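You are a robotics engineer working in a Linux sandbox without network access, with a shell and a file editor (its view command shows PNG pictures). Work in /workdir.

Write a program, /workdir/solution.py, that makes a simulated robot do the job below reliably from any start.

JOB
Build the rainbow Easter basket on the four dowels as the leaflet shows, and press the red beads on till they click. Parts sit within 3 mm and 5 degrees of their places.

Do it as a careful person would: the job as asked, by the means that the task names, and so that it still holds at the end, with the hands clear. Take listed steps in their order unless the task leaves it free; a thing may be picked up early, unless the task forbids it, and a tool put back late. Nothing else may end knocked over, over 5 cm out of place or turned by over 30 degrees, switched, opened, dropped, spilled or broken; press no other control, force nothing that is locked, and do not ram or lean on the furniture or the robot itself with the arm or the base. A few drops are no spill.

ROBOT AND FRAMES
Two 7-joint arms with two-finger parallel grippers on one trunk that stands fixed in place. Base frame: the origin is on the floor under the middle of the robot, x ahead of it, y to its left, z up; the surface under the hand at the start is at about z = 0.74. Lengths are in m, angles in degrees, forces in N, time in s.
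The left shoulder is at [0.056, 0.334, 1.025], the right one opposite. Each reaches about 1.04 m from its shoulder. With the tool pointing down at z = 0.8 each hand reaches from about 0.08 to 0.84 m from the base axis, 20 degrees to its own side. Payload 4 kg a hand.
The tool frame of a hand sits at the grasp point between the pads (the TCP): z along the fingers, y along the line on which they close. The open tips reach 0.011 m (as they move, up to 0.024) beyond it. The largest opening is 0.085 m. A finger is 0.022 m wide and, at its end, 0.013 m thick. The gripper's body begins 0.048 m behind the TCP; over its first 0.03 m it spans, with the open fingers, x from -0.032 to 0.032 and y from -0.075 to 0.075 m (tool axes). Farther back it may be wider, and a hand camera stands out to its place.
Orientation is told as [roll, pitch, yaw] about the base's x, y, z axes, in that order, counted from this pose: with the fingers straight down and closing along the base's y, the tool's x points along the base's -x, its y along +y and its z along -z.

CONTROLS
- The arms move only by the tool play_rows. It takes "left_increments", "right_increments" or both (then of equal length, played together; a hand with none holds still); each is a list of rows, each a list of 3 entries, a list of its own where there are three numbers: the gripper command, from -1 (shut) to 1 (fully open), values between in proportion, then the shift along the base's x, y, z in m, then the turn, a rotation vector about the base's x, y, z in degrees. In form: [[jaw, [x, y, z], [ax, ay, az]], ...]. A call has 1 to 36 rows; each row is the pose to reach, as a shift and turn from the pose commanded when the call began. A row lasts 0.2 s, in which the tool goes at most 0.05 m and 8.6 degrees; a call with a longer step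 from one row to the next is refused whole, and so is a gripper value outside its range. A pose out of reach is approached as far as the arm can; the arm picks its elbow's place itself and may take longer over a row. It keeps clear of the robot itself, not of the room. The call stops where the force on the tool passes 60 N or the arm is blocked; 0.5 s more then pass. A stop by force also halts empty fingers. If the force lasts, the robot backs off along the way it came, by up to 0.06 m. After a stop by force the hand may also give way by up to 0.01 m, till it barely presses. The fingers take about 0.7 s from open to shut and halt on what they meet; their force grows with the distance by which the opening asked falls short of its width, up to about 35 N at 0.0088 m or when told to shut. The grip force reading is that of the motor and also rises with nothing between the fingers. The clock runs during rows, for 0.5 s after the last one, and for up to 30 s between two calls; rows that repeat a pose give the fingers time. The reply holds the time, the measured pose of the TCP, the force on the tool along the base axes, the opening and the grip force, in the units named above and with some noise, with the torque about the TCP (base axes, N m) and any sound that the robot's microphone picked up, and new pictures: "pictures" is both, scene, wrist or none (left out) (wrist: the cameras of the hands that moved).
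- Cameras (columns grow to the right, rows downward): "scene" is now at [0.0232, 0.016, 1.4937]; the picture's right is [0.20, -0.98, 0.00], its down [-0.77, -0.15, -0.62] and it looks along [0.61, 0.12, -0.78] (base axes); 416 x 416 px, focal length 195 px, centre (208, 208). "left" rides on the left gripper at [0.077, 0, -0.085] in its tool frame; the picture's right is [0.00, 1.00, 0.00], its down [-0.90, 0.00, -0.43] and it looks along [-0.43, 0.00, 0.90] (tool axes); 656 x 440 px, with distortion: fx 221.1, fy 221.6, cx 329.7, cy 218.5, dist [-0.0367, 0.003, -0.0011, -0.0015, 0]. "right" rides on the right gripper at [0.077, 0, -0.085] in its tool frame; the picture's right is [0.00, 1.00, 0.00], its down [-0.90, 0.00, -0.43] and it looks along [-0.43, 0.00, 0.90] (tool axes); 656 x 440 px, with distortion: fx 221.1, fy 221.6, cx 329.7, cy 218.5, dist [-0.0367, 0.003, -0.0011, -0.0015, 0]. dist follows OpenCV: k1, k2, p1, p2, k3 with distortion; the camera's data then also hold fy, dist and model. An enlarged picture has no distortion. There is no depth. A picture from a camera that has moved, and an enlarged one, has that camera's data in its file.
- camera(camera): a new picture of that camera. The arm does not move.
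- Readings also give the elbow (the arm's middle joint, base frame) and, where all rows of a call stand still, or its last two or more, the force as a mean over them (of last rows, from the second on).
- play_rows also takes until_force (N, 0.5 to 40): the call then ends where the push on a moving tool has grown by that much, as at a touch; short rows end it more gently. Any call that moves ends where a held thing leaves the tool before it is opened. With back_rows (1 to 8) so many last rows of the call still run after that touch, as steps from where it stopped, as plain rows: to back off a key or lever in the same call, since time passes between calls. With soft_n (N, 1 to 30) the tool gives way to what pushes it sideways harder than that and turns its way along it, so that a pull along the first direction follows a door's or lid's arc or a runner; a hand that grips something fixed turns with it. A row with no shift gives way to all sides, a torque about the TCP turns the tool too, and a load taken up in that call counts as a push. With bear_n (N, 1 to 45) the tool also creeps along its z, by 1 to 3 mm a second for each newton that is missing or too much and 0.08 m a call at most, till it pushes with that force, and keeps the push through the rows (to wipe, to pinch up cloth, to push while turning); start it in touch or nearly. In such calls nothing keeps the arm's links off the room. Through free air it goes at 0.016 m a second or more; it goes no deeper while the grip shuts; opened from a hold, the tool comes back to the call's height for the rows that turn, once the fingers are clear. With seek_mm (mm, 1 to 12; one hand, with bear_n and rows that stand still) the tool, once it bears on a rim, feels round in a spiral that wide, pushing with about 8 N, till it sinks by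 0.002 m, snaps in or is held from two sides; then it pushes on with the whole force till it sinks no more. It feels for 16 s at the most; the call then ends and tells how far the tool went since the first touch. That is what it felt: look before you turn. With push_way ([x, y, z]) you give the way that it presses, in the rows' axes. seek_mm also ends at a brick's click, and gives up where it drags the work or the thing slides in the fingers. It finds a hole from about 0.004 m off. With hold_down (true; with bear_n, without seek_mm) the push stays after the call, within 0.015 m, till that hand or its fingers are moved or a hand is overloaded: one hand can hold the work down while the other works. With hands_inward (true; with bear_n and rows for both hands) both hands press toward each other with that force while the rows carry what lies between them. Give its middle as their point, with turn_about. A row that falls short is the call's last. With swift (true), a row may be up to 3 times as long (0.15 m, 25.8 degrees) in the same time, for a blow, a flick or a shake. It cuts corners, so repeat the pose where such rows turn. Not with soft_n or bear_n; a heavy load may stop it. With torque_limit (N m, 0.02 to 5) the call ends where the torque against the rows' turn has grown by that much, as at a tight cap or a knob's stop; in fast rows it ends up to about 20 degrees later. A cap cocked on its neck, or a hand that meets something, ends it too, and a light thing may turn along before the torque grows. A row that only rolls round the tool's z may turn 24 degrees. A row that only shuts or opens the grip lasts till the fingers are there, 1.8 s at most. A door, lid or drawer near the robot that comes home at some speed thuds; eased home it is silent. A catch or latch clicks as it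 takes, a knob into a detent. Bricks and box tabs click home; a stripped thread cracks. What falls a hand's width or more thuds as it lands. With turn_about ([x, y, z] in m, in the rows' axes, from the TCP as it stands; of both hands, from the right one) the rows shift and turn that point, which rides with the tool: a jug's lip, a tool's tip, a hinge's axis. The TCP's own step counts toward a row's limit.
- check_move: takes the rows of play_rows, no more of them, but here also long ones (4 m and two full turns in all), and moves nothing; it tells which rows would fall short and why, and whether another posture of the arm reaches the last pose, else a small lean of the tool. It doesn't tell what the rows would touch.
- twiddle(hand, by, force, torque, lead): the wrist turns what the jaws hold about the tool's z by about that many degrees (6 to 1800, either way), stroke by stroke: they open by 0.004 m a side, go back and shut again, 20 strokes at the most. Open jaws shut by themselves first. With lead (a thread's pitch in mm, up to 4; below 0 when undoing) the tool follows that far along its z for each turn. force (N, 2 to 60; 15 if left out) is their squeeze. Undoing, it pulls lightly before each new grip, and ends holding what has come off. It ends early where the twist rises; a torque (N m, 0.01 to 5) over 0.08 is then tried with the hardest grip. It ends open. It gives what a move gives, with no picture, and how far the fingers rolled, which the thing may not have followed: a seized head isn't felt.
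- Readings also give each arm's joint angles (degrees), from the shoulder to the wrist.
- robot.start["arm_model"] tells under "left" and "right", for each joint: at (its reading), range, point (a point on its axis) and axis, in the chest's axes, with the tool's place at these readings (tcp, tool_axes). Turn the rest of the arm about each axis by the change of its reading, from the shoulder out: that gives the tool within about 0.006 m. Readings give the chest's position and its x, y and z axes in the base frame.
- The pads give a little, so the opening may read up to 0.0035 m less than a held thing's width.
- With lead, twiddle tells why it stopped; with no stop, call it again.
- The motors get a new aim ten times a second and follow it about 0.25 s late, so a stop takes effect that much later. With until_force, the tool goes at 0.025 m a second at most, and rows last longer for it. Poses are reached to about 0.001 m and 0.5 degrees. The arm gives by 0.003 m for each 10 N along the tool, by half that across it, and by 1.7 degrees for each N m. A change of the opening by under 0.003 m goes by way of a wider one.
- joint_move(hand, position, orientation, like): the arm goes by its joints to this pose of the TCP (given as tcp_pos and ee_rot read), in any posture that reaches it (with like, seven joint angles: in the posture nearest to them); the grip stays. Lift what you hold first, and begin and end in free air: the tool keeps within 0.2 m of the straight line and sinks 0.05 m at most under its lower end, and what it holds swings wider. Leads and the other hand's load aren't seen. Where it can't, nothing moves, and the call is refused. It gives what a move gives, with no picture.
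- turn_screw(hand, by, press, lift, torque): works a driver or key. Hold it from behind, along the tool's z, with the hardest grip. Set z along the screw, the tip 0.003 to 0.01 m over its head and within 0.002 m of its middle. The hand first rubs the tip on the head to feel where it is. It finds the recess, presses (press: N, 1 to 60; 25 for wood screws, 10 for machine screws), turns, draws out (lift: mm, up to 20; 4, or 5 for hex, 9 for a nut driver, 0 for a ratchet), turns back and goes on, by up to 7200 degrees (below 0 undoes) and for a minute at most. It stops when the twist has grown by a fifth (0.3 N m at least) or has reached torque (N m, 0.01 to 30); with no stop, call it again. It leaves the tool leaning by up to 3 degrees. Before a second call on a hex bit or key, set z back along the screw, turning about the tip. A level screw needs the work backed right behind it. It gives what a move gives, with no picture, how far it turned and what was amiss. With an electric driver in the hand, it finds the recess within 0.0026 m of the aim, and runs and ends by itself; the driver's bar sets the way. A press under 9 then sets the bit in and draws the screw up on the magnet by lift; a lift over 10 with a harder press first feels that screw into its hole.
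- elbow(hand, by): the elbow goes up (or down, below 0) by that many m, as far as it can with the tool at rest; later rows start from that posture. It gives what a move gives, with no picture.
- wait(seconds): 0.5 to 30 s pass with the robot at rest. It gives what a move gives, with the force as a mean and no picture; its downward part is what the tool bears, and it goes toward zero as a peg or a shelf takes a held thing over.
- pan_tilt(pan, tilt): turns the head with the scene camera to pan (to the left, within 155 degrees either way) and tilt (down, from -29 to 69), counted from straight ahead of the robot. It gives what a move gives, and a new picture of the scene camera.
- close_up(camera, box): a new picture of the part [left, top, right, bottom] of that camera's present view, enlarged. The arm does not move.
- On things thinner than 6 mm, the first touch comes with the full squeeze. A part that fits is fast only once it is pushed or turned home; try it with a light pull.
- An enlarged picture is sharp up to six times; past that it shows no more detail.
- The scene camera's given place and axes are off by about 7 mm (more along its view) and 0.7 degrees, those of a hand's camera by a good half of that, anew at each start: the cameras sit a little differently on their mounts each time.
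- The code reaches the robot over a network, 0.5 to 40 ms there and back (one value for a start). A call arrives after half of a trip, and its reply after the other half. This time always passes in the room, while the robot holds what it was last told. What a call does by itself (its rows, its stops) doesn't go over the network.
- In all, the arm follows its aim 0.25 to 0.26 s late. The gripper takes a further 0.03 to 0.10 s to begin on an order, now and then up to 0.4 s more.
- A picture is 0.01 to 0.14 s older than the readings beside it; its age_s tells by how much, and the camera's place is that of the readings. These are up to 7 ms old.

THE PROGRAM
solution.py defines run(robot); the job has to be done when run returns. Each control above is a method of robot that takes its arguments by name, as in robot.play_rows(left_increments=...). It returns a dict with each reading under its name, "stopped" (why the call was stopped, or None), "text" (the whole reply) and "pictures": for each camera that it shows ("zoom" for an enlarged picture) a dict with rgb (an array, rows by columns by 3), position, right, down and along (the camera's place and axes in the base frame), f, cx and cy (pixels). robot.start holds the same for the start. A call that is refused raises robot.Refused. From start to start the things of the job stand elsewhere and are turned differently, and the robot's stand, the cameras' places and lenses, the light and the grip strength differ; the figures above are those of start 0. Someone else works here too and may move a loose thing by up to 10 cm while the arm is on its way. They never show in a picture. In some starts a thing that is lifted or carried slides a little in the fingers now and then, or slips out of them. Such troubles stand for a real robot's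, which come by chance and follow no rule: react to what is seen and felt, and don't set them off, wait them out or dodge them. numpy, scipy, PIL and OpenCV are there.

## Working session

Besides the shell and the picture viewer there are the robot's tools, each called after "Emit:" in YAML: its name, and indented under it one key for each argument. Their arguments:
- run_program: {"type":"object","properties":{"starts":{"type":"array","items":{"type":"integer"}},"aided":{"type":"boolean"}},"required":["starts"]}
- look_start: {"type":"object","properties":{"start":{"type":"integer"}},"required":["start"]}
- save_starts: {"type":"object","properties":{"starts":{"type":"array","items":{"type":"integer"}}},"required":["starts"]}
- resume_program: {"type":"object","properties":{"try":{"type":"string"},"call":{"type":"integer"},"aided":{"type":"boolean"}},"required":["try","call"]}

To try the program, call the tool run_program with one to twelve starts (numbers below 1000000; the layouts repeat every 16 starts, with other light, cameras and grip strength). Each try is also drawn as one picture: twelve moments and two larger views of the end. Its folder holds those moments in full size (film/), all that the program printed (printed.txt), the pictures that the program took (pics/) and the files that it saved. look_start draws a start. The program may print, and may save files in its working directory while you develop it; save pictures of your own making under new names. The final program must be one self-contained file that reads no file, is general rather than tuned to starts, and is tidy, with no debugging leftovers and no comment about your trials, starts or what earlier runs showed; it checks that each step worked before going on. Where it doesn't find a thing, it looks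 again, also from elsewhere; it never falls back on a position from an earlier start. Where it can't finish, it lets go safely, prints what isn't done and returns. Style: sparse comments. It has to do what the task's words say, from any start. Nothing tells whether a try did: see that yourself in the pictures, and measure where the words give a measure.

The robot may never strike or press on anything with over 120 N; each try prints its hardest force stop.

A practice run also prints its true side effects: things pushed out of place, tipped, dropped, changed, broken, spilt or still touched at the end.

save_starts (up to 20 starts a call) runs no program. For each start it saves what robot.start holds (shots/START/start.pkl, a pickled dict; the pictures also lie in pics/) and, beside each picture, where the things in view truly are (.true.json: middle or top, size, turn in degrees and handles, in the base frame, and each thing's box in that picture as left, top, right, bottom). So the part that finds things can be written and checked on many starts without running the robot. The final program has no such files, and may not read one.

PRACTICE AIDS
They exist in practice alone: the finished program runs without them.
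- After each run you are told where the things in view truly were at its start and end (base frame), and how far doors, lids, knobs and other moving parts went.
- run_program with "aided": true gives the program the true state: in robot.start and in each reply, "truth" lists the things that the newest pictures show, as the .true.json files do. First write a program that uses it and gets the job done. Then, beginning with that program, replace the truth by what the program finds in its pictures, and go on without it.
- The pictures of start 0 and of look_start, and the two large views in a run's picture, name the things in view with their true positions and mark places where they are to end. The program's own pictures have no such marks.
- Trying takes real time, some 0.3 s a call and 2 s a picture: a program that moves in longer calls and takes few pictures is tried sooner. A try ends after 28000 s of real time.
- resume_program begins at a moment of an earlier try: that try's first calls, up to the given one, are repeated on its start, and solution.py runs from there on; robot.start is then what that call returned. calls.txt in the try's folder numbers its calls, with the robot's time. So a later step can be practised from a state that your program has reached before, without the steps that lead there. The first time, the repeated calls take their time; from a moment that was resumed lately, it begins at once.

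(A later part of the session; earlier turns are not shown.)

Emit:
run_program:
  starts: [138,140,129]
  aided: true

```text
start 138: the program ran to its end; ended at 208 s after 140 calls; force stops 0; side effects: none; picture: runs/024_start138/film.png
truly, at the start (base frame, m): dowel base middle [0.411, 0.105, 0.794], turned 95.0 degrees; basket slat middle [0.359, -0.095, 0.752], turned -13.0 degrees; basket slat middle [0.467, 0.338, 0.752], turned -80.0 degrees; basket slat middle [0.561, -0.069, 0.752], turned -91.0 degrees; basket slat middle [0.439, 0.536, 0.752], turned -140.0 degrees; basket slat middle [0.352, 0.334, 0.752], turned -93.0 degrees; basket slat middle [0.482, -0.11, 0.752], turned -88.0 degrees; basket slat middle [0.662, 0.327, 0.751], turned 97.0 degrees; basket slat middle [0.655, -0.157, 0.749], turned 89.0 degrees; basket slat middle [0.41, -0.286, 0.752], turned 170.0 degrees; basket slat middle [0.406, 0.333, 0.752], turned -91.0 degrees; basket slat middle [0.563, -0.233, 0.752], turned -118.0 degrees; basket slat middle [0.568, 0.331, 0.752], turned -91.0 degrees; basket hoop middle [0.619, 0.147, 0.792], turned 70.0 degrees; wooden bead middle [0.344, 0.493, 0.757], turned 0.0 degrees; wooden bead middle [0.541, 0.49, 0.757], turned 23.0 degrees
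truly, at the end (base frame, m): dowel base middle [0.411, 0.105, 0.794], turned 95.0 degrees; basket slat middle [0.359, -0.095, 0.752], turned -13.0 degrees; basket slat middle [0.467, 0.338, 0.752], turned -80.0 degrees; basket slat middle [0.561, -0.069, 0.752], turned -91.0 degrees; basket slat middle [0.439, 0.536, 0.752], turned -140.0 degrees; basket slat middle [0.352, 0.334, 0.752], turned -93.0 degrees; basket slat middle [0.482, -0.11, 0.752], turned -88.0 degrees; basket slat middle [0.662, 0.327, 0.751], turned 97.0 degrees; basket slat middle [0.645, -0.158, 0.752], turned 89.0 degrees; basket slat middle [0.41, -0.286, 0.752], turned 170.0 degrees; basket slat middle [0.406, 0.333, 0.752], turned -91.0 degrees; basket slat middle [0.563, -0.233, 0.752], turned -118.0 degrees; basket slat middle [0.568, 0.331, 0.752], turned -91.0 degrees; basket hoop middle [0.619, 0.147, 0.792], turned 70.0 degrees; wooden bead middle [0.344, 0.493, 0.757], turned 0.0 degrees; wooden bead middle [0.541, 0.49, 0.757], turned 23.0 degrees
yellow slat [ 0.6546 -0.1577  0.7485] y89.1 rp[34.5  0.2]
   guess [ 0.6346 -0.1574  0.7525] y89.1 rp[ 0. -0.]
   -> [ 0.6524 -0.1579  0.7501] y89.1 rp[57.5 -0.1]
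yellow slat [ 0.6524 -0.1579  0.7501] y89.1 rp[57.5 -0.1]
   guess [ 0.6324 -0.1576  0.7525] y89.1 rp[ 0. -0.]
   -> [ 0.6458 -0.1577  0.7531] y89.1 rp[-13.8  -0.1]
time 208 calls 140 troubles 0

start 140: the program ran to its end; ended at 312 s after 214 calls; force stops 0; side effects: none; picture: runs/024_start140/film.png
truly, at the start (base frame, m): dowel base middle [0.528, 0.06, 0.794], turned 174.0 degrees; basket slat middle [0.404, 0.044, 0.749], turned -90.0 degrees; basket slat middle [0.553, 0.275, 0.752], turned -88.0 degrees; basket slat middle [0.661, -0.125, 0.752], turned -90.0 degrees; basket slat middle [0.715, 0.275, 0.752], turned -88.0 degrees; basket slat middle [0.495, 0.501, 0.749], turned 0.0 degrees; basket slat middle [0.581, -0.108, 0.752], turned 46.0 degrees; basket slat middle [0.601, 0.304, 0.752], turned -93.0 degrees; basket slat middle [0.736, -0.189, 0.752], turned -53.0 degrees; basket slat middle [0.436, -0.176, 0.752], turned 98.0 degrees; basket slat middle [0.407, 0.256, 0.752], turned -74.0 degrees; basket slat middle [0.568, -0.281, 0.752], turned 51.0 degrees; basket slat middle [0.674, 0.417, 0.752], turned 89.0 degrees; basket hoop middle [0.719, 0.092, 0.792], turned -159.0 degrees; wooden bead middle [0.605, 0.453, 0.757], turned -149.0 degrees; wooden bead middle [0.786, 0.267, 0.749], turned 72.0 degrees
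truly, at the end (base frame, m): dowel base middle [0.528, 0.06, 0.794], turned 174.0 degrees; basket slat middle [0.406, 0.044, 0.75], turned -90.0 degrees; basket slat middle [0.553, 0.275, 0.752], turned -88.0 degrees; basket slat middle [0.661, -0.125, 0.752], turned -90.0 degrees; basket slat middle [0.715, 0.275, 0.752], turned -88.0 degrees; basket slat middle [0.495, 0.493, 0.752], turned 0.0 degrees; basket slat middle [0.581, -0.108, 0.752], turned 46.0 degrees; basket slat middle [0.601, 0.304, 0.752], turned -93.0 degrees; basket slat middle [0.736, -0.189, 0.752], turned -53.0 degrees; basket slat middle [0.436, -0.176, 0.752], turned 98.0 degrees; basket slat middle [0.406, 0.256, 0.75], turned -90.0 degrees; basket slat middle [0.568, -0.281, 0.752], turned 51.0 degrees; basket slat middle [0.674, 0.417, 0.752], turned 89.0 degrees; basket hoop middle [0.719, 0.092, 0.792], turned -159.0 degrees; wooden bead middle [0.605, 0.453, 0.757], turned -149.0 degrees; wooden bead middle [0.493, -0.093, 0.757], turned -26.0 degrees
purple slat [0.4033 0.0449 0.7489] y89.9 rp[-37.6  -0.1]
   guess [0.4233 0.0449 0.7525] y89.9 rp[ 0. -0.]
   -> [0.4048 0.0451 0.749 ] y-90.1 rp[47.5  0.1]
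purple slat [0.4048 0.0451 0.749 ] y-90.1 rp[47.5  0.1]
   guess [0.4248 0.0451 0.7525] y-90.1 rp[ 0. -0.]
   -> [0.4053 0.0448 0.7492] y-90.1 rp[52.4  0.1]
green slat [0.4945 0.5011 0.7487] y-0.0 rp[-38.1  -0.1]
   guess [0.4945 0.4811 0.7525] y-0.0 rp[ 0. -0.]
   -> [0.4941 0.4997 0.7499] y-0.1 rp[-54.4  -0.2]
green slat [0.4941 0.4997 0.7499] y-0.1 rp[-54.4  -0.2]
   guess [0.4941 0.4797 0.7525] y-0.1 rp[ 0. -0.]
   -> [0.4944 0.4938 0.7525] y-0.2 rp[ 0. -0.]
orange slat [0.4069 0.2562 0.7514] y105.6 rp[-13.7   4.3]
   guess [0.4262 0.2616 0.7525] y105.6 rp[ 0. -0.]
   -> [0.4045 0.2569 0.7492] y89.9 rp[-44.3  -0.2]
orange slat [0.4045 0.2569 0.7492] y89.9 rp[-44.3  -0.2]
   guess [0.4245 0.2569 0.7525] y89.9 rp[ 0. -0.]
   -> [0.4053 0.2567 0.7494] y-90.1 rp[53.5  0.1]
time 312 calls 214 troubles 0

start 129: the program ran to its end; ended at 178 s after 115 calls; force stops 0; side effects: none; picture: runs/024_start129/film.png
truly, at the start (base frame, m): dowel base middle [0.452, 0.075, 0.794], turned -90.0 degrees; basket slat middle [0.433, -0.195, 0.752], turned 10.0 degrees; basket slat middle [0.488, 0.254, 0.752], turned 89.0 degrees; basket slat middle [0.735, 0.069, 0.744], turned 94.0 degrees; basket slat middle [0.666, 0.299, 0.752], turned -84.0 degrees; basket slat middle [0.404, 0.251, 0.752], turned -81.0 degrees; basket slat middle [0.557, -0.125, 0.752], turned -92.0 degrees; basket slat middle [0.557, 0.275, 0.752], turned -92.0 degrees; basket slat middle [0.542, -0.325, 0.752], turned -6.0 degrees; basket slat middle [0.692, -0.097, 0.752], turned 77.0 degrees; basket slat middle [0.449, 0.275, 0.752], turned -90.0 degrees; basket slat middle [0.347, -0.085, 0.749], turned 88.0 degrees; basket slat middle [0.407, 0.465, 0.752],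 turned -125.0 degrees; basket hoop middle [0.625, 0.075, 0.792], turned -90.0 degrees; wooden bead middle [0.716, 0.207, 0.749], turned -16.0 degrees; wooden bead middle [0.546, 0.476, 0.757], turned 89.0 degrees
truly, at the end (base frame, m): dowel base middle [0.468, 0.019, 0.794], turned -91.0 degrees; basket slat middle [0.433, -0.195, 0.752], turned 10.0 degrees; basket slat middle [0.488, 0.254, 0.752], turned 89.0 degrees; basket slat middle [0.735, 0.069, 0.744], turned 94.0 degrees; basket slat middle [0.666, 0.299, 0.752], turned -84.0 degrees; basket slat middle [0.404, 0.251, 0.752], turned -81.0 degrees; basket slat middle [0.557, -0.125, 0.752], turned -92.0 degrees; basket slat middle [0.557, 0.275, 0.752], turned -92.0 degrees; basket slat middle [0.542, -0.325, 0.752], turned -6.0 degrees; basket slat middle [0.692, -0.097, 0.752], turned 77.0 degrees; basket slat middle [0.449, 0.275, 0.752], turned -90.0 degrees; basket slat middle [0.356, -0.085, 0.75], turned 90.0 degrees; basket slat middle [0.407, 0.465, 0.752], turned -125.0 degrees; basket hoop middle [0.625, 0.075, 0.792], turned -90.0 degrees; wooden bead middle [0.546, 0.476, 0.757], turned 89.0 degrees; blue t-shirt middle [0.46, -0.638, 0.763]
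pink slat [ 0.3472 -0.0855  0.7501] y88.1 rp[90.  -0.3]
   guess [ 0.3672 -0.0862  0.7525] y88.1 rp[ 0. -0.]
   -> [ 0.3512 -0.0803  0.7483] y90.0 rp[-89.8  -0. ]
pink slat [ 0.3512 -0.0803  0.7483] y90.0 rp[-89.8  -0. ]
   guess [ 0.3712 -0.0803  0.7525] y90.0 rp[ 0. -0.]
   -> [ 0.3557 -0.0854  0.7509] y90.0 rp[-58.9  -0.2]
time 178 calls 115 troubles 0
```

```bash
cd /workdir && ls dev src && wc -l src/* && diff -ru dev/src_021 src
```

```text
dev:
a.txt
after.py
b.txt
beadx.py
build.sh
cal0.py
col.py
collect.py
cols.pkl
df.py
dragx.py
drop.py
ed.py
lib.py
lib0.py
log.py
mounts.pkl
n.sh
nf.sh
odd.py
prof
show.py
src_013
src_015
src_016
src_019
src_021
st.py
t1.py
t10.py
t11.py
t12.py
t13.py
t2.py
t20.py
t21.py
t22.py
t23.py
t24.py
t3.py
t30.py
t4.py
t5.py
t5.txt
t6.py
t7.py
t8.py
t9.py
x.pkl

src:
a_geom.py
b_shapes.py
c_vision.py
d_arm.py
e_plan.py
f_job.py
   92 src/a_geom.py
  237 src/b_shapes.py
  311 src/c_vision.py
  214 src/d_arm.py
  234 src/e_plan.py
  502 src/f_job.py
 1590 total
diff -ru dev/src_021/d_arm.py src/d_arm.py
--- dev/src_021/d_arm.py	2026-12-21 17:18:20.206552160 +0000
+++ src/d_arm.py	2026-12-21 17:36:36.450073485 +0000
@@ -12,7 +12,7 @@
         self.shoulder = np.array([0.056, 0.334 * self.sign, 1.025])
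         self.mount = np.eye(4)
         self.held = self.hold = self.source = None
-        self.parked = False
+        self.parked = self.clicked = False
         self.read(robot.start)
         self.aim, self.opening = self.T.copy(), OPEN
         self.first = View(robot.start["pictures"][side], self)
@@ -23,7 +23,8 @@
         axes = Rotation.from_euler("xyz", value("ee_rot"), degrees=True).as_matrix() @ DOWNWARD
         self.T = pose(value("tcp_pos"), axes)
         self.force, self.width = value("wrist_force"), float(value("gripper_width"))
-        self.joints, self.text = value("joint angles"), reply["text"]
+        self.joints = value("joint angles")
+        self.clicked |= "snap" in reply["text"]
         if self.held:
             self.held.T = self.T @ self.hold
 
@@ -88,9 +89,9 @@
     def leaned(self, T, about=None):
         """T, leaned about a point by as little as brings the wrist within reach."""
         about = T[:3, 3] if about is None else about
-        for _ in range(40):
+        for _ in range(70):
             if self.cramped(T):
-                way = self.wrist(T) - self.shoulder
+                way = about - self.shoulder
             elif self.stretch(T) > self.FARTHEST - 0.005:
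                 way = self.shoulder - self.wrist(T)
             elif np.linalg.norm(self.berth(T)) < self.BERTH:
diff -ru dev/src_021/e_plan.py src/e_plan.py
--- dev/src_021/e_plan.py	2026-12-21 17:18:20.206682204 +0000
+++ src/e_plan.py	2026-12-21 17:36:36.451953501 +0000
@@ -20,6 +20,11 @@
                for by, tried in tries if by is arm)
 
 
+def cheapest(options):
+    cost, *best = min(options, key=lambda option: option[0])
+    return best if cost < np.inf else None
+
+
 def both_ways(values):
     return sorted({*values, *(-value for value in values)})
 
@@ -142,11 +147,8 @@
         return best
 
     def way_out(self, part, cloud):
-        """A short way that brings a slumped part up on the board, or a hemmed-in one into the open."""
+        """A short way that brings a hemmed-in part into the open."""
         others, skin = cKDTree(cloud), place(part.T, part.skin())
-        ways = place(level((0, 0, 0), yaw_of(part.T)), circle(0.025, 12))
-        if part.slumped():
-            return 0.8 * max(ways[3::6], key=lambda way: way[:2] @ (self.area[0] - part.position[:2]))
 
         def gap(way):
             return distance(shifted(part.T, way), part.boxes, cloud).min(initial=1.0)
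@@ -155,7 +157,8 @@
             outward = np.linalg.norm(part.position + way - self.base.position) if isinstance(part, Bead) else 0
             return np.minimum(others.query(skin + way)[0], 0.025).mean() + outward
 
-        ways = [way for way in ways if min(gap(way / 2), gap(way)) > min(gap(0 * way), 0) - 0.002]
+        ways = [way for way in place(level((0, 0, 0), yaw_of(part.T)), circle(0.025, 12))
+                if min(gap(way / 2), gap(way)) > min(gap(0 * way), 0) - 0.002]
         return max(ways, key=freedom, default=None)
 
     def drag(self, part):
@@ -175,8 +178,22 @@
             room = min(clearance(P, 0, cloud) for P in (backed(T, 0.03), T, shifted(T, way / 2), shifted(T, way)))
             cost = tightness(room) + 0.04 * lean + 60 * ahead + 25 * abs(offset)
             options += [(cost + arm.strain(T) + misgiving(arm, T, part.dragged), arm, T, way) for arm in self.arms]
-        cost, *best = min(options, key=lambda option: option[0])
-        return best if cost < np.inf else None
+        return cheapest(options)
+
+    def shove(self, part):
+        """The best arm, if any, to push a slumped slat up on the board, the pose of its shut fingers, and the way."""
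+        inward = unit(np.cross(UP, part.T[:3, 0]))
+        inward *= np.sign(inward[:2] @ (self.area[0] - part.position[:2]))
+        section = part.section(None, np.clip(-0.8 * part.T[2, 0], -0.04, 0.04))
+        edge = section[np.argmin(section @ inward)]
+        spot = np.r_[edge[:2], max(edge[2] - 0.005, TABLE + 0.002)] - 0.014 * inward
+        cloud, options = self.cloud(spot, part), []
+        for yaw, lean in itertools.product((90, 270), both_ways((0, 10))):
+            axes = tool_axes(yaw_of(part.T) + yaw, lean * part.T[:3, 0])
+            T = backed(pose(spot, axes), tip_depth(0))
+            room = min(clearance(P, 0, cloud) for P in (backed(T, 0.03), T, shifted(T, 0.024 * inward + 0.01 * UP)))
+            options += [(tightness(room) + 0.2 * abs(lean) + arm.strain(T), arm, T, inward) for arm in self.arms]
+        return cheapest(options)
 
     def free_spot(self, arm, seat):
         """A tool pose that lays the held part on a free piece of the board, from where it can be seated."""
diff -ru dev/src_021/f_job.py src/f_job.py
--- dev/src_021/f_job.py	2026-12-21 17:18:20.206707903 +0000
+++ src/f_job.py	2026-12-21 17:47:56.782672887 +0000
@@ -208,7 +208,7 @@
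         T, quality = best_fit(part, guesses, views, self.scene.things())
         if quality > 0.6 and isinstance(part, Bead):
             stands = min(abs(T[2, 3] - part.rest - floor) for floor in (BOARD, TABLE)) < 0.0013
-            if not stands or bead_axes(views, T[:3, 3])[2, 2] < 1:
+            if not stands or quality < 0.965 or bead_axes(views, T[:3, 3])[2, 2] < 1:
                 views += self.views_round(arm, T[:3, 3], zoom=zoom)
                 T = best_fit(part, [T], views, self.scene.things())[0]
             T = pose(T[:3, 3], bead_axes(views, T[:3, 3]))
@@ -292,6 +292,19 @@
         arm.shift(-0.04 * T[:3, 2])
         part.T = shifted(part.T, way)
 
+    def shove(self, part, arm, T, inward):
+        """Pushes a slat by its outer side, upward and then inward, till it lies flat on the board."""
+        part.dragged.append((arm, T))
+        arm.opening = 0
+        self.reach(arm, backed(T, 0.045))
+        arm.settle(backed(T, 0.02), [[0, 0, 0.024]], 0.001)
+        arm.shift(arm.gap_to(T) * T[:3, 2], 0.002, until_force=2)
+        rise = max(BOARD + 0.004 + tip_depth(0) - arm.position[2], 0) * UP
+        for way in (0.003 * inward, 0.008 * inward + rise, 0.013 * inward):
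+            arm.shift(way, 0.002, until_force=6)
+        arm.shift(-0.003 * inward + 0.04 * UP)
+        part.T = level((*(part.position + 0.02 * inward)[:2], BOARD + part.rest), yaw_of(part.T))
+
     def let_go(self, arm, way):
         arm.held = None
         arm.grip(arm.width + 0.011)
@@ -364,11 +377,18 @@
         return self.sink(arm, z - 0.001, 0.001, 3) < 0.004
 
     def press(self, arm, spun):
-        """Presses a bead on till it clicks."""
-        z = (self.scene.base.T @ spun)[2, 3]
-        if self.sink(arm, z - 0.004, 0.0008, 10) < 0.007 and "snap" not in arm.text:
-            self.sink(arm, z - 0.007, 0.0008, 15)
-        return "snap" in arm.text
+        """Presses a bead on till it clicks, rocking it if it sits cocked on its dowel."""
+        part, z = arm.held, (self.scene.base.T @ spun)[2, 3]
+        arm.clicked = False
+        on_dowel = self.sink(arm, z - 0.004, 0.0008, 10) < 0.007
+        start, middle = shifted(arm.T, 0.002 * UP), part.position + 0.002 * UP
+        cloud = self.scene.cloud(middle, part, z, 0.08)
+        for lean in circle(8, 8):
+            T = turned_about(start, middle, lean)
+            if on_dowel and not arm.clicked and clearance(T, WIDE + 0.012, cloud) > 0.003 and arm.strain(T) < np.inf:
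+                arm.play([shifted(arm.aim, 0.002 * UP)] + arm.line(T))
+                self.sink(arm, z - 0.005, 0.0008, 10)
+        return arm.clicked
 
     def seat(self, arm, seat):
         """Puts the held part on its seat and lets go; False if the hand can't bring it there as it holds it."""
@@ -414,8 +434,8 @@
             arm, grasp, _ = scene.grasp(part, seats[0])
             arm = arm or min(self.arms, key=lambda arm: arm.effort(part.position))
             self.inspect(arm, part, tool_yaw(grasp.T) if grasp else arm.easy_yaw(part.position))
-            if part.slumped() and len(part.dragged) < 2 and (drag := scene.drag(part)):
-                return self.drag(part, *drag)
+            if part.slumped() and len(part.dragged) < 2 and (shove := scene.shove(part)):
+                return self.shove(part, *shove)
             arm, grasp, direct = scene.grasp(part, seats[0])
             if not grasp and (drag := scene.drag(part)):
                 return self.drag(part, *drag)
```

```bash
cd /workdir && cat dev/build.sh && cat dev/log.py && cat dev/dragx.py && cat dev/ed.py
```

```text
#!/bin/bash
# build.sh [maxtrouble] [maxparts] [extra.py]
cd /workdir; cat src/*.py > solution.py
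if [ -n "$1" ]; then cat dev/log.py >> solution.py; echo "MAXTROUBLE,MAXPARTS=$1,${2:-99}" >> solution.py; [ -n "$3" ] && cat dev/$3 >> solution.py; fi
python -c "import solution"


# ======== dev logging
import pickle,time,re,traceback,functools
np.set_printoptions(suppress=True,linewidth=200,precision=4)
NOTES=[]; FITS=[]; STATE=dict(n=0,t=0,truth=None,troubles=0,depth=0)
def note(*a): NOTES.append(f"[{STATE['n']} {STATE['t']:.0f}s] "+' '.join(str(x) for x in a))
def fmt(T): return f"{T[:3,3].round(4)} y{yaw_of(T):.1f} rp{roll_and_pitch(T).round(1)}"
class Proxy:
    def __init__(s,r): s.r=r; s.start=r.start; s.Refused=r.Refused
    def __getattr__(s,name):
        def call(**k):
            out=getattr(s.r,name)(**k); STATE['n']+=1; STATE['t']=out.get('time_s',STATE['t'])
            for p in (out.get('pictures') or {}).values(): p['n']=STATE['n']+1
            if out.get('truth'): STATE['truth']=out['truth']
            extra=[l for l in out['text'].split('\n') if not re.match(r'(time_s|left_|right_|chest|head pan|picture|(left|right) joints allow|\s*$)',l)]
            extra=[l.split('; the commanded')[0] for l in extra if 'changed by as much as was asked' not in l and 'stops so far' not in l]
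            if name in('play_rows','joint_move') and extra: note('   reply:',' | '.join(extra)[:260])
            if name=='joint_move': note('joint_move',out[k['hand']+'_joint angles'])
            return out
        return call
_fit=fit
def fit(part,T,views,spread,reach,things,riders=(),arm=None):
    R,q=_fit(part,T,views,spread,reach,things,riders,arm); D=inverse(T)@R
    note(f"   fit {part} pics{[v.picture.get('n') for v in views]} q={q:.2f} d={(D[:3,3]*1e3).round(1)} r={turn_of(D[:3,:3]).round(1)}")
    FITS.append(dict(kind=type(part).__name__,colour=part.colour,T=T,R=R,q=q,spread=spread,reach=reach,things=[(type(t).__name__,t.colour,t.T.copy(),t is part,t in riders) for t in things],
      views=[dict(pic={k:x for k,x in v.picture.items() if k!='rgb'},side=v.arm.side,tool=v.tool,width=v.width,mount=v.arm.mount) for v in views]))
    return R,q
def traced(cls,name,say):
    f=getattr(cls,name)
    @functools.wraps(f)
    def g(self,*a,**k):
        t0=time.process_time()
        try: r=f(self,*a,**k)
        except Trouble as e:
            if not hasattr(e,'seen'):
                e.seen=1; note('TROUBLE in',name,e); STATE['troubles']+=1
            raise
        m=say(self,r,time.process_time()-t0,*a,**k)
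        if m: note(name,m)
        return r
    setattr(cls,name,g)
def st(a): return f"{a.side} at {a.position} F{a.force} w{a.width}"
traced(Scene,"drag",lambda s,r,t,p:"None" if not r else f"{p} {r[0].side} at {r[1][:3,3]} lean{tool_lean(r[1])[:2].round()} way {r[2]} {t:.1f}s")
traced(Scene,'grasp',lambda s,r,t,p,seat:f"NONE {p} {fmt(p.T)} {t:.1f}s" if not r[0] else f"{p} {fmt(p.T)} {r[0].side} direct={r[2]} lean{tool_lean(r[1].T)[:2].round()} off{r[1].hold[0,3]:.3f} bite{r[1].bite*1e3:.1f} room{(r[1].opening-r[1].span)*1e3:.0f} span{r[1].span:.4f} tw{r[0].twist(r[1].T):.0f} {t:.1f}s")
traced(Scene,'free_spot',lambda s,r,t,a,seat:"None" if r is None else f"{r[:3,3]} lean{tool_lean(r)[:2].round()} {t:.1f}s")
traced(Builder,'hunt',lambda s,r,t,p,*a:f"{r} {p} {fmt(p.T)} {t:.1f}s")
traced(Builder,'travel',lambda s,r,t,a,g:None if r else f"SHORT goal {g[:3,3]} lean{tool_lean(g)[:2].round()} tw{a.twist(g):.0f} str{a.stretch(g):.3f} {st(a)} j{a.joints}")
traced(Builder,'survey',lambda s,r,t,*a,**k:f"{len(s.scene.loose)} parts leaflet {s.scene.leaflet and s.scene.leaflet.position} {t:.1f}s "+' '.join(f"{p.colour[:2]}{p.position[:2].round(3)}" for p in s.scene.loose))
traced(Builder,'calibrate',lambda s,r,t,a:f"{a.side} {fmt(s.scene.base.T)} mount {a.mount[:3,3]} {turn_of(a.mount[:3,:3]).round(2)}")
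traced(Builder,'find_base',lambda s,r,t,*a:fmt(s.scene.base.T))
traced(Builder,'pick',lambda s,r,t,a,p,g:f"{r} {st(a)} hold z {a.hold[2,3]:.4f} planned {g.hold[2,3]:.4f}")
traced(Arm,'shift',lambda s,r,t,*a,**k:st(s)+f' by {a[0]}' if k and not(s.held and s.held.position[2]>.765) else None)
traced(Builder,'topple',lambda s,r,t,a,p:st(a))
traced(Builder,'lay_down',lambda s,r,t,a,seat:st(a))
traced(Builder,'line_up',lambda s,r,t,a,seat:f"{r is not None} {st(a)} base {fmt(s.scene.base.T)}"+('' if r is None else f" err{((a.held.position-(s.scene.base.T@r)[:3,3])*1e3).round(1)} tw{a.twist(a.T):.0f} lean{tool_lean(a.T)[:2].round(1)}"))
traced(Builder,'sink',lambda s,r,t,a,*k:f"left {r*1e3:.1f} {st(a)}")
traced(Builder,'seat',lambda s,r,t,a,seat:f"{r}")
for n in('inspect','check_hold','check_seated','thread','press','reach','empty_hands','next_part','take_stock','drag'): traced(Builder,n,lambda *a,**k:None)
_fetch=Builder.fetch
def fetch(self,*a,**k):
    if STATE['troubles']>=MAXTROUBLE or len(self.scene.built)>=MAXPARTS: raise KeyboardInterrupt
    note('======',a[1],len(self.scene.built))
    return _fetch(self,*a,**k)
Builder.fetch=fetch
_run=run
def run(robot):
    try: _run(Proxy(robot))
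    except KeyboardInterrupt: print('dev stop')
    except Exception: note(traceback.format_exc()); print(traceback.format_exc()[-600:])
    print('time',round(STATE['t']),'calls',STATE['n'],'troubles',STATE['troubles'])
    open('notes.txt','w').write('\n'.join(NOTES)+'\n'); pickle.dump(FITS,open('fits.pkl','wb'))
traced(Scene,"shove",lambda s,r,t,p:"None" if not r else f"{p} {fmt(p.T)} {r[0].side} at {r[1][:3,3]} lean{tool_lean(r[1])[:2].round()} way {r[2]} {t:.1f}s")
def build(self):
    for arm in self.arms: self.park(arm)
    self.find_base(self.arms[0], [arm.first for arm in self.arms])
    for arm in self.arms: self.calibrate(arm)
    self.survey()
    sc=self.scene
    for part in sc.loose:
        if isinstance(part,Slat) and sc.inside(part.position)<.012:
            arm=min(self.arms,key=lambda a:a.effort(part.position))
            try:
                self.inspect(arm,part,arm.easy_yaw(part.position))
                for _ in range(2):
                    if part.slumped() or abs(roll_and_pitch(part.T)[0])>60:
                        print(part,fmt(part.T)); plan=sc.shove(part)
                        self.shove(part,*plan); print('   guess',fmt(part.T)); self.inspect(plan[0],part,plan[0].easy_yaw(part.position)); print('   ->',fmt(part.T))
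            except Trouble as e: print(e)
Builder.build=build
def sub(f,a,b,n=1):
    f='/workdir/src/'+{'a':'a_geom','b':'b_shapes','c':'c_vision','d':'d_arm','e':'e_plan','f':'f_job'}[f]+'.py'
    s=open(f).read(); assert s.count(a)>=1,(f,a); assert n==0 or s.count(a)==n,(f,a,s.count(a)); open(f,'w').write(s.replace(a,b))
def between(f,a,z,b):
    f='/workdir/src/'+{'a':'a_geom','b':'b_shapes','c':'c_vision','d':'d_arm','e':'e_plan','f':'f_job'}[f]+'.py'
    s=open(f).read(); assert s.count(a)==1,(a,s.count(a)); i=s.index(a); j=s.index(z,i) if z else len(s); open(f,'w').write(s[:i]+b+s[j:])
```

```bash
cd /workdir && cat src/a_geom.py src/b_shapes.py
```

```text
"""Builds the rainbow Easter basket: six crosswise pairs of slats, the hoop and four beads."""
import itertools
from contextlib import suppress
from functools import cache, cached_property

import cv2
import numpy as np
from scipy.optimize import least_squares
from scipy.spatial import cKDTree
from scipy.spatial.transform import Rotation

UP = np.array([0.0, 0.0, 1.0])
DOWNWARD = np.diag([-1.0, 1.0, -1.0])


class Trouble(Exception):
    """A step that could not be done."""


# ---------------------------------------------------------------- poses

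def turn(degrees):
    return cv2.Rodrigues(np.radians(np.asarray(degrees, float)))[0]


def turn_of(matrix):
    return Rotation.from_matrix(matrix).as_rotvec(degrees=True)


def pose(position=(0, 0, 0), axes=None):
    T = np.eye(4)
    T[:3, 3] = position
    if axes is not None:
        T[:3, :3] = axes
    return T


def level(position, yaw):
    return pose(position, turn(yaw * UP))


def tilted(roll, pitch):
    return pose(axes=turn([0, pitch, 0]) @ turn([roll, 0, 0]))


def inverse(T):
    return pose(-T[:3, :3].T @ T[:3, 3], T[:3, :3].T)


def place(T, points):
    return np.asarray(points) @ T[:3, :3].T + T[:3, 3]


def shifted(T, by):
    return pose(T[:3, 3] + by, T[:3, :3])


def backed(T, by):
    return shifted(T, -by * T[:3, 2])


def turned_about(T, point, degrees):
    R = turn(degrees)
    return pose(point + R @ (T[:3, 3] - point), R @ T[:3, :3])


def yaw_of(T):
    return np.degrees(np.arctan2(T[1, 0], T[0, 0]))


def roll_and_pitch(T):
    return np.degrees([np.arctan2(T[2, 1], T[2, 2]), -np.arcsin(np.clip(T[2, 0], -1, 1))])


def wrap(angle, period=360.0):
    return (angle + period / 2) % period - period / 2


def unit(v):
    return v / (np.linalg.norm(v, axis=-1, keepdims=True) + 1e-12)


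def tool_axes(yaw, lean=(0, 0, 0)):
    return turn(lean) @ turn(yaw * UP) @ DOWNWARD


def tool_yaw(T):
    return np.degrees(np.arctan2(-T[1, 0] - T[0, 1], T[1, 1] - T[0, 0]))


def tool_lean(T):
    return unit(np.cross(T[:3, 2], UP)) * np.degrees(np.arccos(np.clip(-T[2, 2], -1, 1)))


# ---------------------------------------------------------------- shapes

TABLE, BOARD = 0.740, 0.748
PITCH, THICK, WIDE, DOWEL = 0.055, 0.009, 0.018, 0.072
OPEN = 0.085
RAINBOW = ("purple", "blue", "green", "yellow", "orange", "pink")
CORNERS = np.array(list(itertools.product((-1.0, 1.0), repeat=3)))


def box(*ranges):
    """Middle and half sizes of the box with these ranges."""
    return np.array([[(a + b) / 2 for a, b in ranges], [abs(a - b) / 2 for a, b in ranges]])


def corners(b):
    return b[0] + CORNERS * b[1]


def distance(T, boxes, points):
    """How far the points are from the nearest of these boxes; below zero inside one."""
    x, y, z = np.ascontiguousarray(np.moveaxis(place(inverse(T), points), -1, 0))
    return np.min([np.maximum(np.maximum(abs(x - m[0]) - h[0], abs(y - m[1]) - h[1]), abs(z - m[2]) - h[2])
                   for m, h in boxes], axis=0)


def circle(radius, count):
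    angle = np.arange(count) * 2 * np.pi / count
    return radius * np.c_[np.cos(angle), np.sin(angle), 0 * angle]


def rounded_bar(half, radius):
    quarter = np.abs(circle(radius, 20)[:6])
    return (CORNERS[:, None] * (np.subtract(half, [radius, radius, 0]) + quarter)).reshape(-1, 3)


def aligned(T, tree, points):
    """The pose near T at which the shape in the tree meets the points."""
    for _ in range(25):
        gaps, index = tree.query(place(inverse(T), points))
        near = gaps <= max(np.percentile(gaps, 85), 0.008)
        ours, theirs = tree.data[index[near]], points[near]
        axes = Rotation.align_vectors(theirs - theirs.mean(0), ours - ours.mean(0))[0].as_matrix()
        T = pose(theirs.mean(0) - axes @ ours.mean(0), axes)
    return T


def tip_depth(opening):
    """How far the fingertips reach beyond the TCP."""
    return np.sqrt(0.055 ** 2 - (opening / 2 - 0.006) ** 2) - 0.0305


def finger_boxes(opening):
    """The two fingertips, then the two knuckles."""
    tip, pad = tip_depth(opening), opening / 2
    return [box((-wide, wide), (side * pad, side * (pad + thick)), (tip - low, tip - high))
            for wide, thick, low, high in ((0.011, 0.0135, 0, 0.035), (0.014, 0.033, 0.035, 0.06))
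            for side in (1, -1)]


def hand_boxes(opening):
    return finger_boxes(opening) + [box((-0.022, 0.022), (-0.066, 0.066), (-0.036, -0.048)),
                                    box((-0.034, 0.034), (-0.077, 0.077), (-0.048, -0.09)),
                                    box((-0.065, 0.1), (-0.03, 0.03), (-0.068, -0.16)),
                                    box((-0.05, 0.09), (-0.052, 0.052), (-0.12, -0.35))]


class Part:
    """A thing on the table: convex pieces and holes as cameras see them, and boxes to keep clear of."""
    pieces, holes = [], np.zeros((0, 3))
    lowest_edge, grain, extent, footprint = -1.0, 0.004, 0.11, slice(0, 1)
    proof = 0.55
    grip_yaws, grip_rolls, grip_pitches, grip_offsets = (0, 180), (0,), (0, 6, 12), (0,)

    def __init__(self, colour, T):
        self.colour, self.T = colour, T
        self.failed, self.dragged = [], []

    def __str__(self):
        return f"{self.colour} {type(self).__name__.lower()}"

    @property
    def position(self):
        return self.T[:3, 3]

    @property
    def outlines(self):
        return [(self.colour, piece) for piece in self.pieces]

    def hulls(self):
        return [place(self.T, corners(b)) for b in self.boxes]

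    def points(self):
        return np.vstack(self.hulls())

    def resting(self, T):
        """T, laid exactly flat if it is nearly so on the board or the table."""
        roll, pitch = np.abs(roll_and_pitch(T))
        for floor in (BOARD, TABLE):
            if abs(T[2, 3] - floor - self.rest) < 0.003 and roll < self.roll_noise and pitch < 2:
                return level((*T[:2, 3], floor + self.rest), yaw_of(T))
        return T

    def slumped(self):
        """Whether it has sagged sideways off the edge of the board."""
        return False

    def guesses(self, points):
        """Poses that would explain these points in space."""
        return []

    def laid(self, hold):
        """How it is turned when it is laid down from this hold."""
        return np.eye(4)

    @classmethod
    @cache
    def skin(cls):
        patches = []
        for middle, half in cls.boxes:
            axes = [np.linspace(-1, 1, int(2 * h / cls.grain) + 2) for h in half]
            cube = np.stack(np.meshgrid(*axes), -1).reshape(-1, 3)
            patches.append(middle + half * cube[np.abs(cube).max(1) == 1])
        return np.vstack(patches)

    @classmethod
    def pattern(cls, points):
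        """Where its colour is and is not, as seen from above."""
        gap = distance(np.eye(4), [b * [1, 1, 0] + [[0, 0, 0], UP] for b in cls.boxes[cls.footprint]], points)
        return [(1, gap < -0.002), (-1, (gap > 0.003) & (gap < 0.011))]


class Slat(Part):
    yaws, spins, rest = range(0, 180, 4), (0, 180), THICK / 2
    pieces = [rounded_bar((0.07, WIDE / 2, rest), 0.004)]
    holes = np.array([[PITCH, 0, 0], [-PITCH, 0, 0]])
    boxes = [box((-0.07, 0.07), (-WIDE / 2, WIDE / 2), (-rest, rest))]
    spread, play, roll_noise = np.array([8, 8, 6, 25, 6, 6]), np.array([6, 0.4, 3, 2, 6, 0.5]), 11
    grip_rolls, grip_pitches, grip_offsets = (0, 5, 10, 14), (0, 6, 12, 20, 30), (0, 0.006, 0.012, 0.025, 0.04, 0.052)
    bites = (-0.003, 0.0, 0.0035)

    @property
    def handle(self):
        return (level(self.position, yaw_of(self.T)) @ tilted(0, roll_and_pitch(self.T)[1]))[:3, :3]

    def section(self, axes, offset):
        return place(self.T, CORNERS[:4] * [0, WIDE / 2, self.rest] + [offset, 0, 0])

    def slumped(self):
        return 7 < abs(roll_and_pitch(self.T)[0]) < 60 and self.position[2] < BOARD + self.rest

    def laid(self, hold):
        return tilted(np.degrees(np.arctan2(-hold[2, 1], -hold[2, 2])), 0)

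    def guesses(self, points):
        middle = points.mean(0)
        x, y, z = way = np.linalg.svd(points - middle, full_matrices=False)[2][0]
        low, high = np.percentile((points - middle) @ way, (1, 99))
        yaw, pitch = np.degrees([np.arctan2(y, x), -np.arcsin(z)])
        return [level(middle + along * way, yaw) @ tilted(roll, pitch)
                for roll in (0, 35, -35, 85) for along in (low + 0.069, high - 0.069)]


class Hoop(Part):
    yaws, spins, rest, footprint = range(0, 180, 4), (0, 180), 0.003, slice(0, 2)
    band, crown, proof = 0.014, 0.083, 0.4
    feet = np.array([[0, PITCH, 0], [0, -PITCH, 0]])
    arch = np.vstack([feet[0], circle(PITCH, 16)[:9, [2, 0, 1]] + (crown - PITCH) * UP, feet[1]])
    pieces = list(rounded_bar((0.07, WIDE / 2, rest), 0.004) + feet[:, None])
    holes = (Slat.holes + feet[:, None]).reshape(-1, 3)
    boxes = [np.array([foot, [0.07, WIDE / 2, 0.003]]) for foot in feet]
    boxes += [np.array([(a + b) / 2, np.abs(a - b) / 2 + [0.007, 0.003, 0.003]]) for a, b in zip(arch, arch[1:])]
    spread, play, roll_noise = np.array([8, 8, 6, 5, 5, 6]), np.array([3, 6, 3, 4, 2, 2]), 2
    grip_rolls, grip_pitches = (0, 4), (0, 6, 12, 20, 35, 50)
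    bites = (0.0, 0.002, 0.008)

    @property
    def handle(self):
        return self.T[:3, :3] @ turn(90 * UP)

    def section(self, axes, offset):
        return place(self.T, CORNERS[::2, [0, 2, 1]] * [self.band / 2, 0, 0.003] + self.crown * UP)

    def guesses(self, points):
        tree, points = cKDTree(self.skin()), points[::len(points) // 150 + 1]
        middle = np.median(points, axis=0)
        return [aligned(level(middle, yaw) @ tilted(*tilt) @ pose((0, side, -0.025)), tree, points)
                for yaw in range(0, 180, 30) for side in (0.04, -0.04)
                for tilt in ((0, 0), (40, 0), (-40, 0), (0, 40), (0, -40), (0, 80), (0, -80))]


class Bead(Part):
    yaws, spins, rest, radius, extent = [0], range(0, 360, 15), 0.0075, 0.0105, 0.025
    pieces = [np.vstack([0.0105 * (np.cos(a) * circle(1, 40) + np.sin(a) * UP)
                         for a in np.linspace(-np.arcsin(rest / radius), np.pi / 2, 16)])]
    boxes = [box((-0.0095, 0.0095), (-0.0095, 0.0095), (-rest, radius))]
    spread, play, roll_noise = np.array([8, 8, 8, 0.1, 0.1, 0.1]), np.array([4, 4, 2, 0.1, 0.1, 0.1]), 2
    grip_yaws, grip_pitches, grip_offsets = spins, (0, 6, 12, 20, 35), (0, 0.006)
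    bites = (0.002, 0.002, 0.0065)

    @property
    def handle(self):
        return np.eye(3)

    def section(self, axes, offset):
        return self.position + offset * axes[:, 0] + np.outer((1, -1), self.radius * axes[:, 1])

    def laid(self, hold):
        ways = [tilted(0, pitch) @ pose(axes=DOWNWARD @ hold[:3, :3]) for pitch in range(-35, 36)]
        return max(ways, key=lambda T: T[2, 2])

    def guesses(self, points):
        return [pose(np.median(points, axis=0))]


class Base(Part):
    yaws, rest, lowest_edge = range(-44, 45, 4), 0.019, -0.003
    felt = box((-0.044, 0.044), (-0.044, 0.044), (0.001, 0.001))
    plate = box((-0.075, 0.075), (-0.075, 0.075), (-0.016, 0))
    dowels = np.array([[1, 1, 0], [1, -1, 0], [-1, 1, 0], [-1, -1, 0]]) * PITCH
    outlines = [("green", corners(felt)), ("white", corners(plate) * (0.995 + 0.005 * (CORNERS[:, 2:] > 0)))]
    boxes = [felt, plate] + [box((x - 0.003, x + 0.003), (y - 0.003, y + 0.003), (0, DOWEL)) for x, y, _ in dowels]
    spread = np.array([8, 8, 0.4, 0.15, 0.15, 5])


class Leaflet(Part):
    yaws, grain, extent, lean = range(-30, 31, 2), 0.012, 0.26, 23
    boxes = [box((0, 0), (-0.21, 0.21), (0, 0.3))]
    pieces = [corners(boxes[0])]

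    @classmethod
    def pattern(cls, points):
        x, y = points[..., 0], np.abs(points[..., 1])
        foot = (x > 0) & (x < 0.012)
        before, beside = (x < 0) & (x > -0.012) & (y < 0.2), foot & (y > 0.22) & (y < 0.25)
        return [(1, foot & (y < 0.2)), (-0.5, before), (-0.5, beside)]
```

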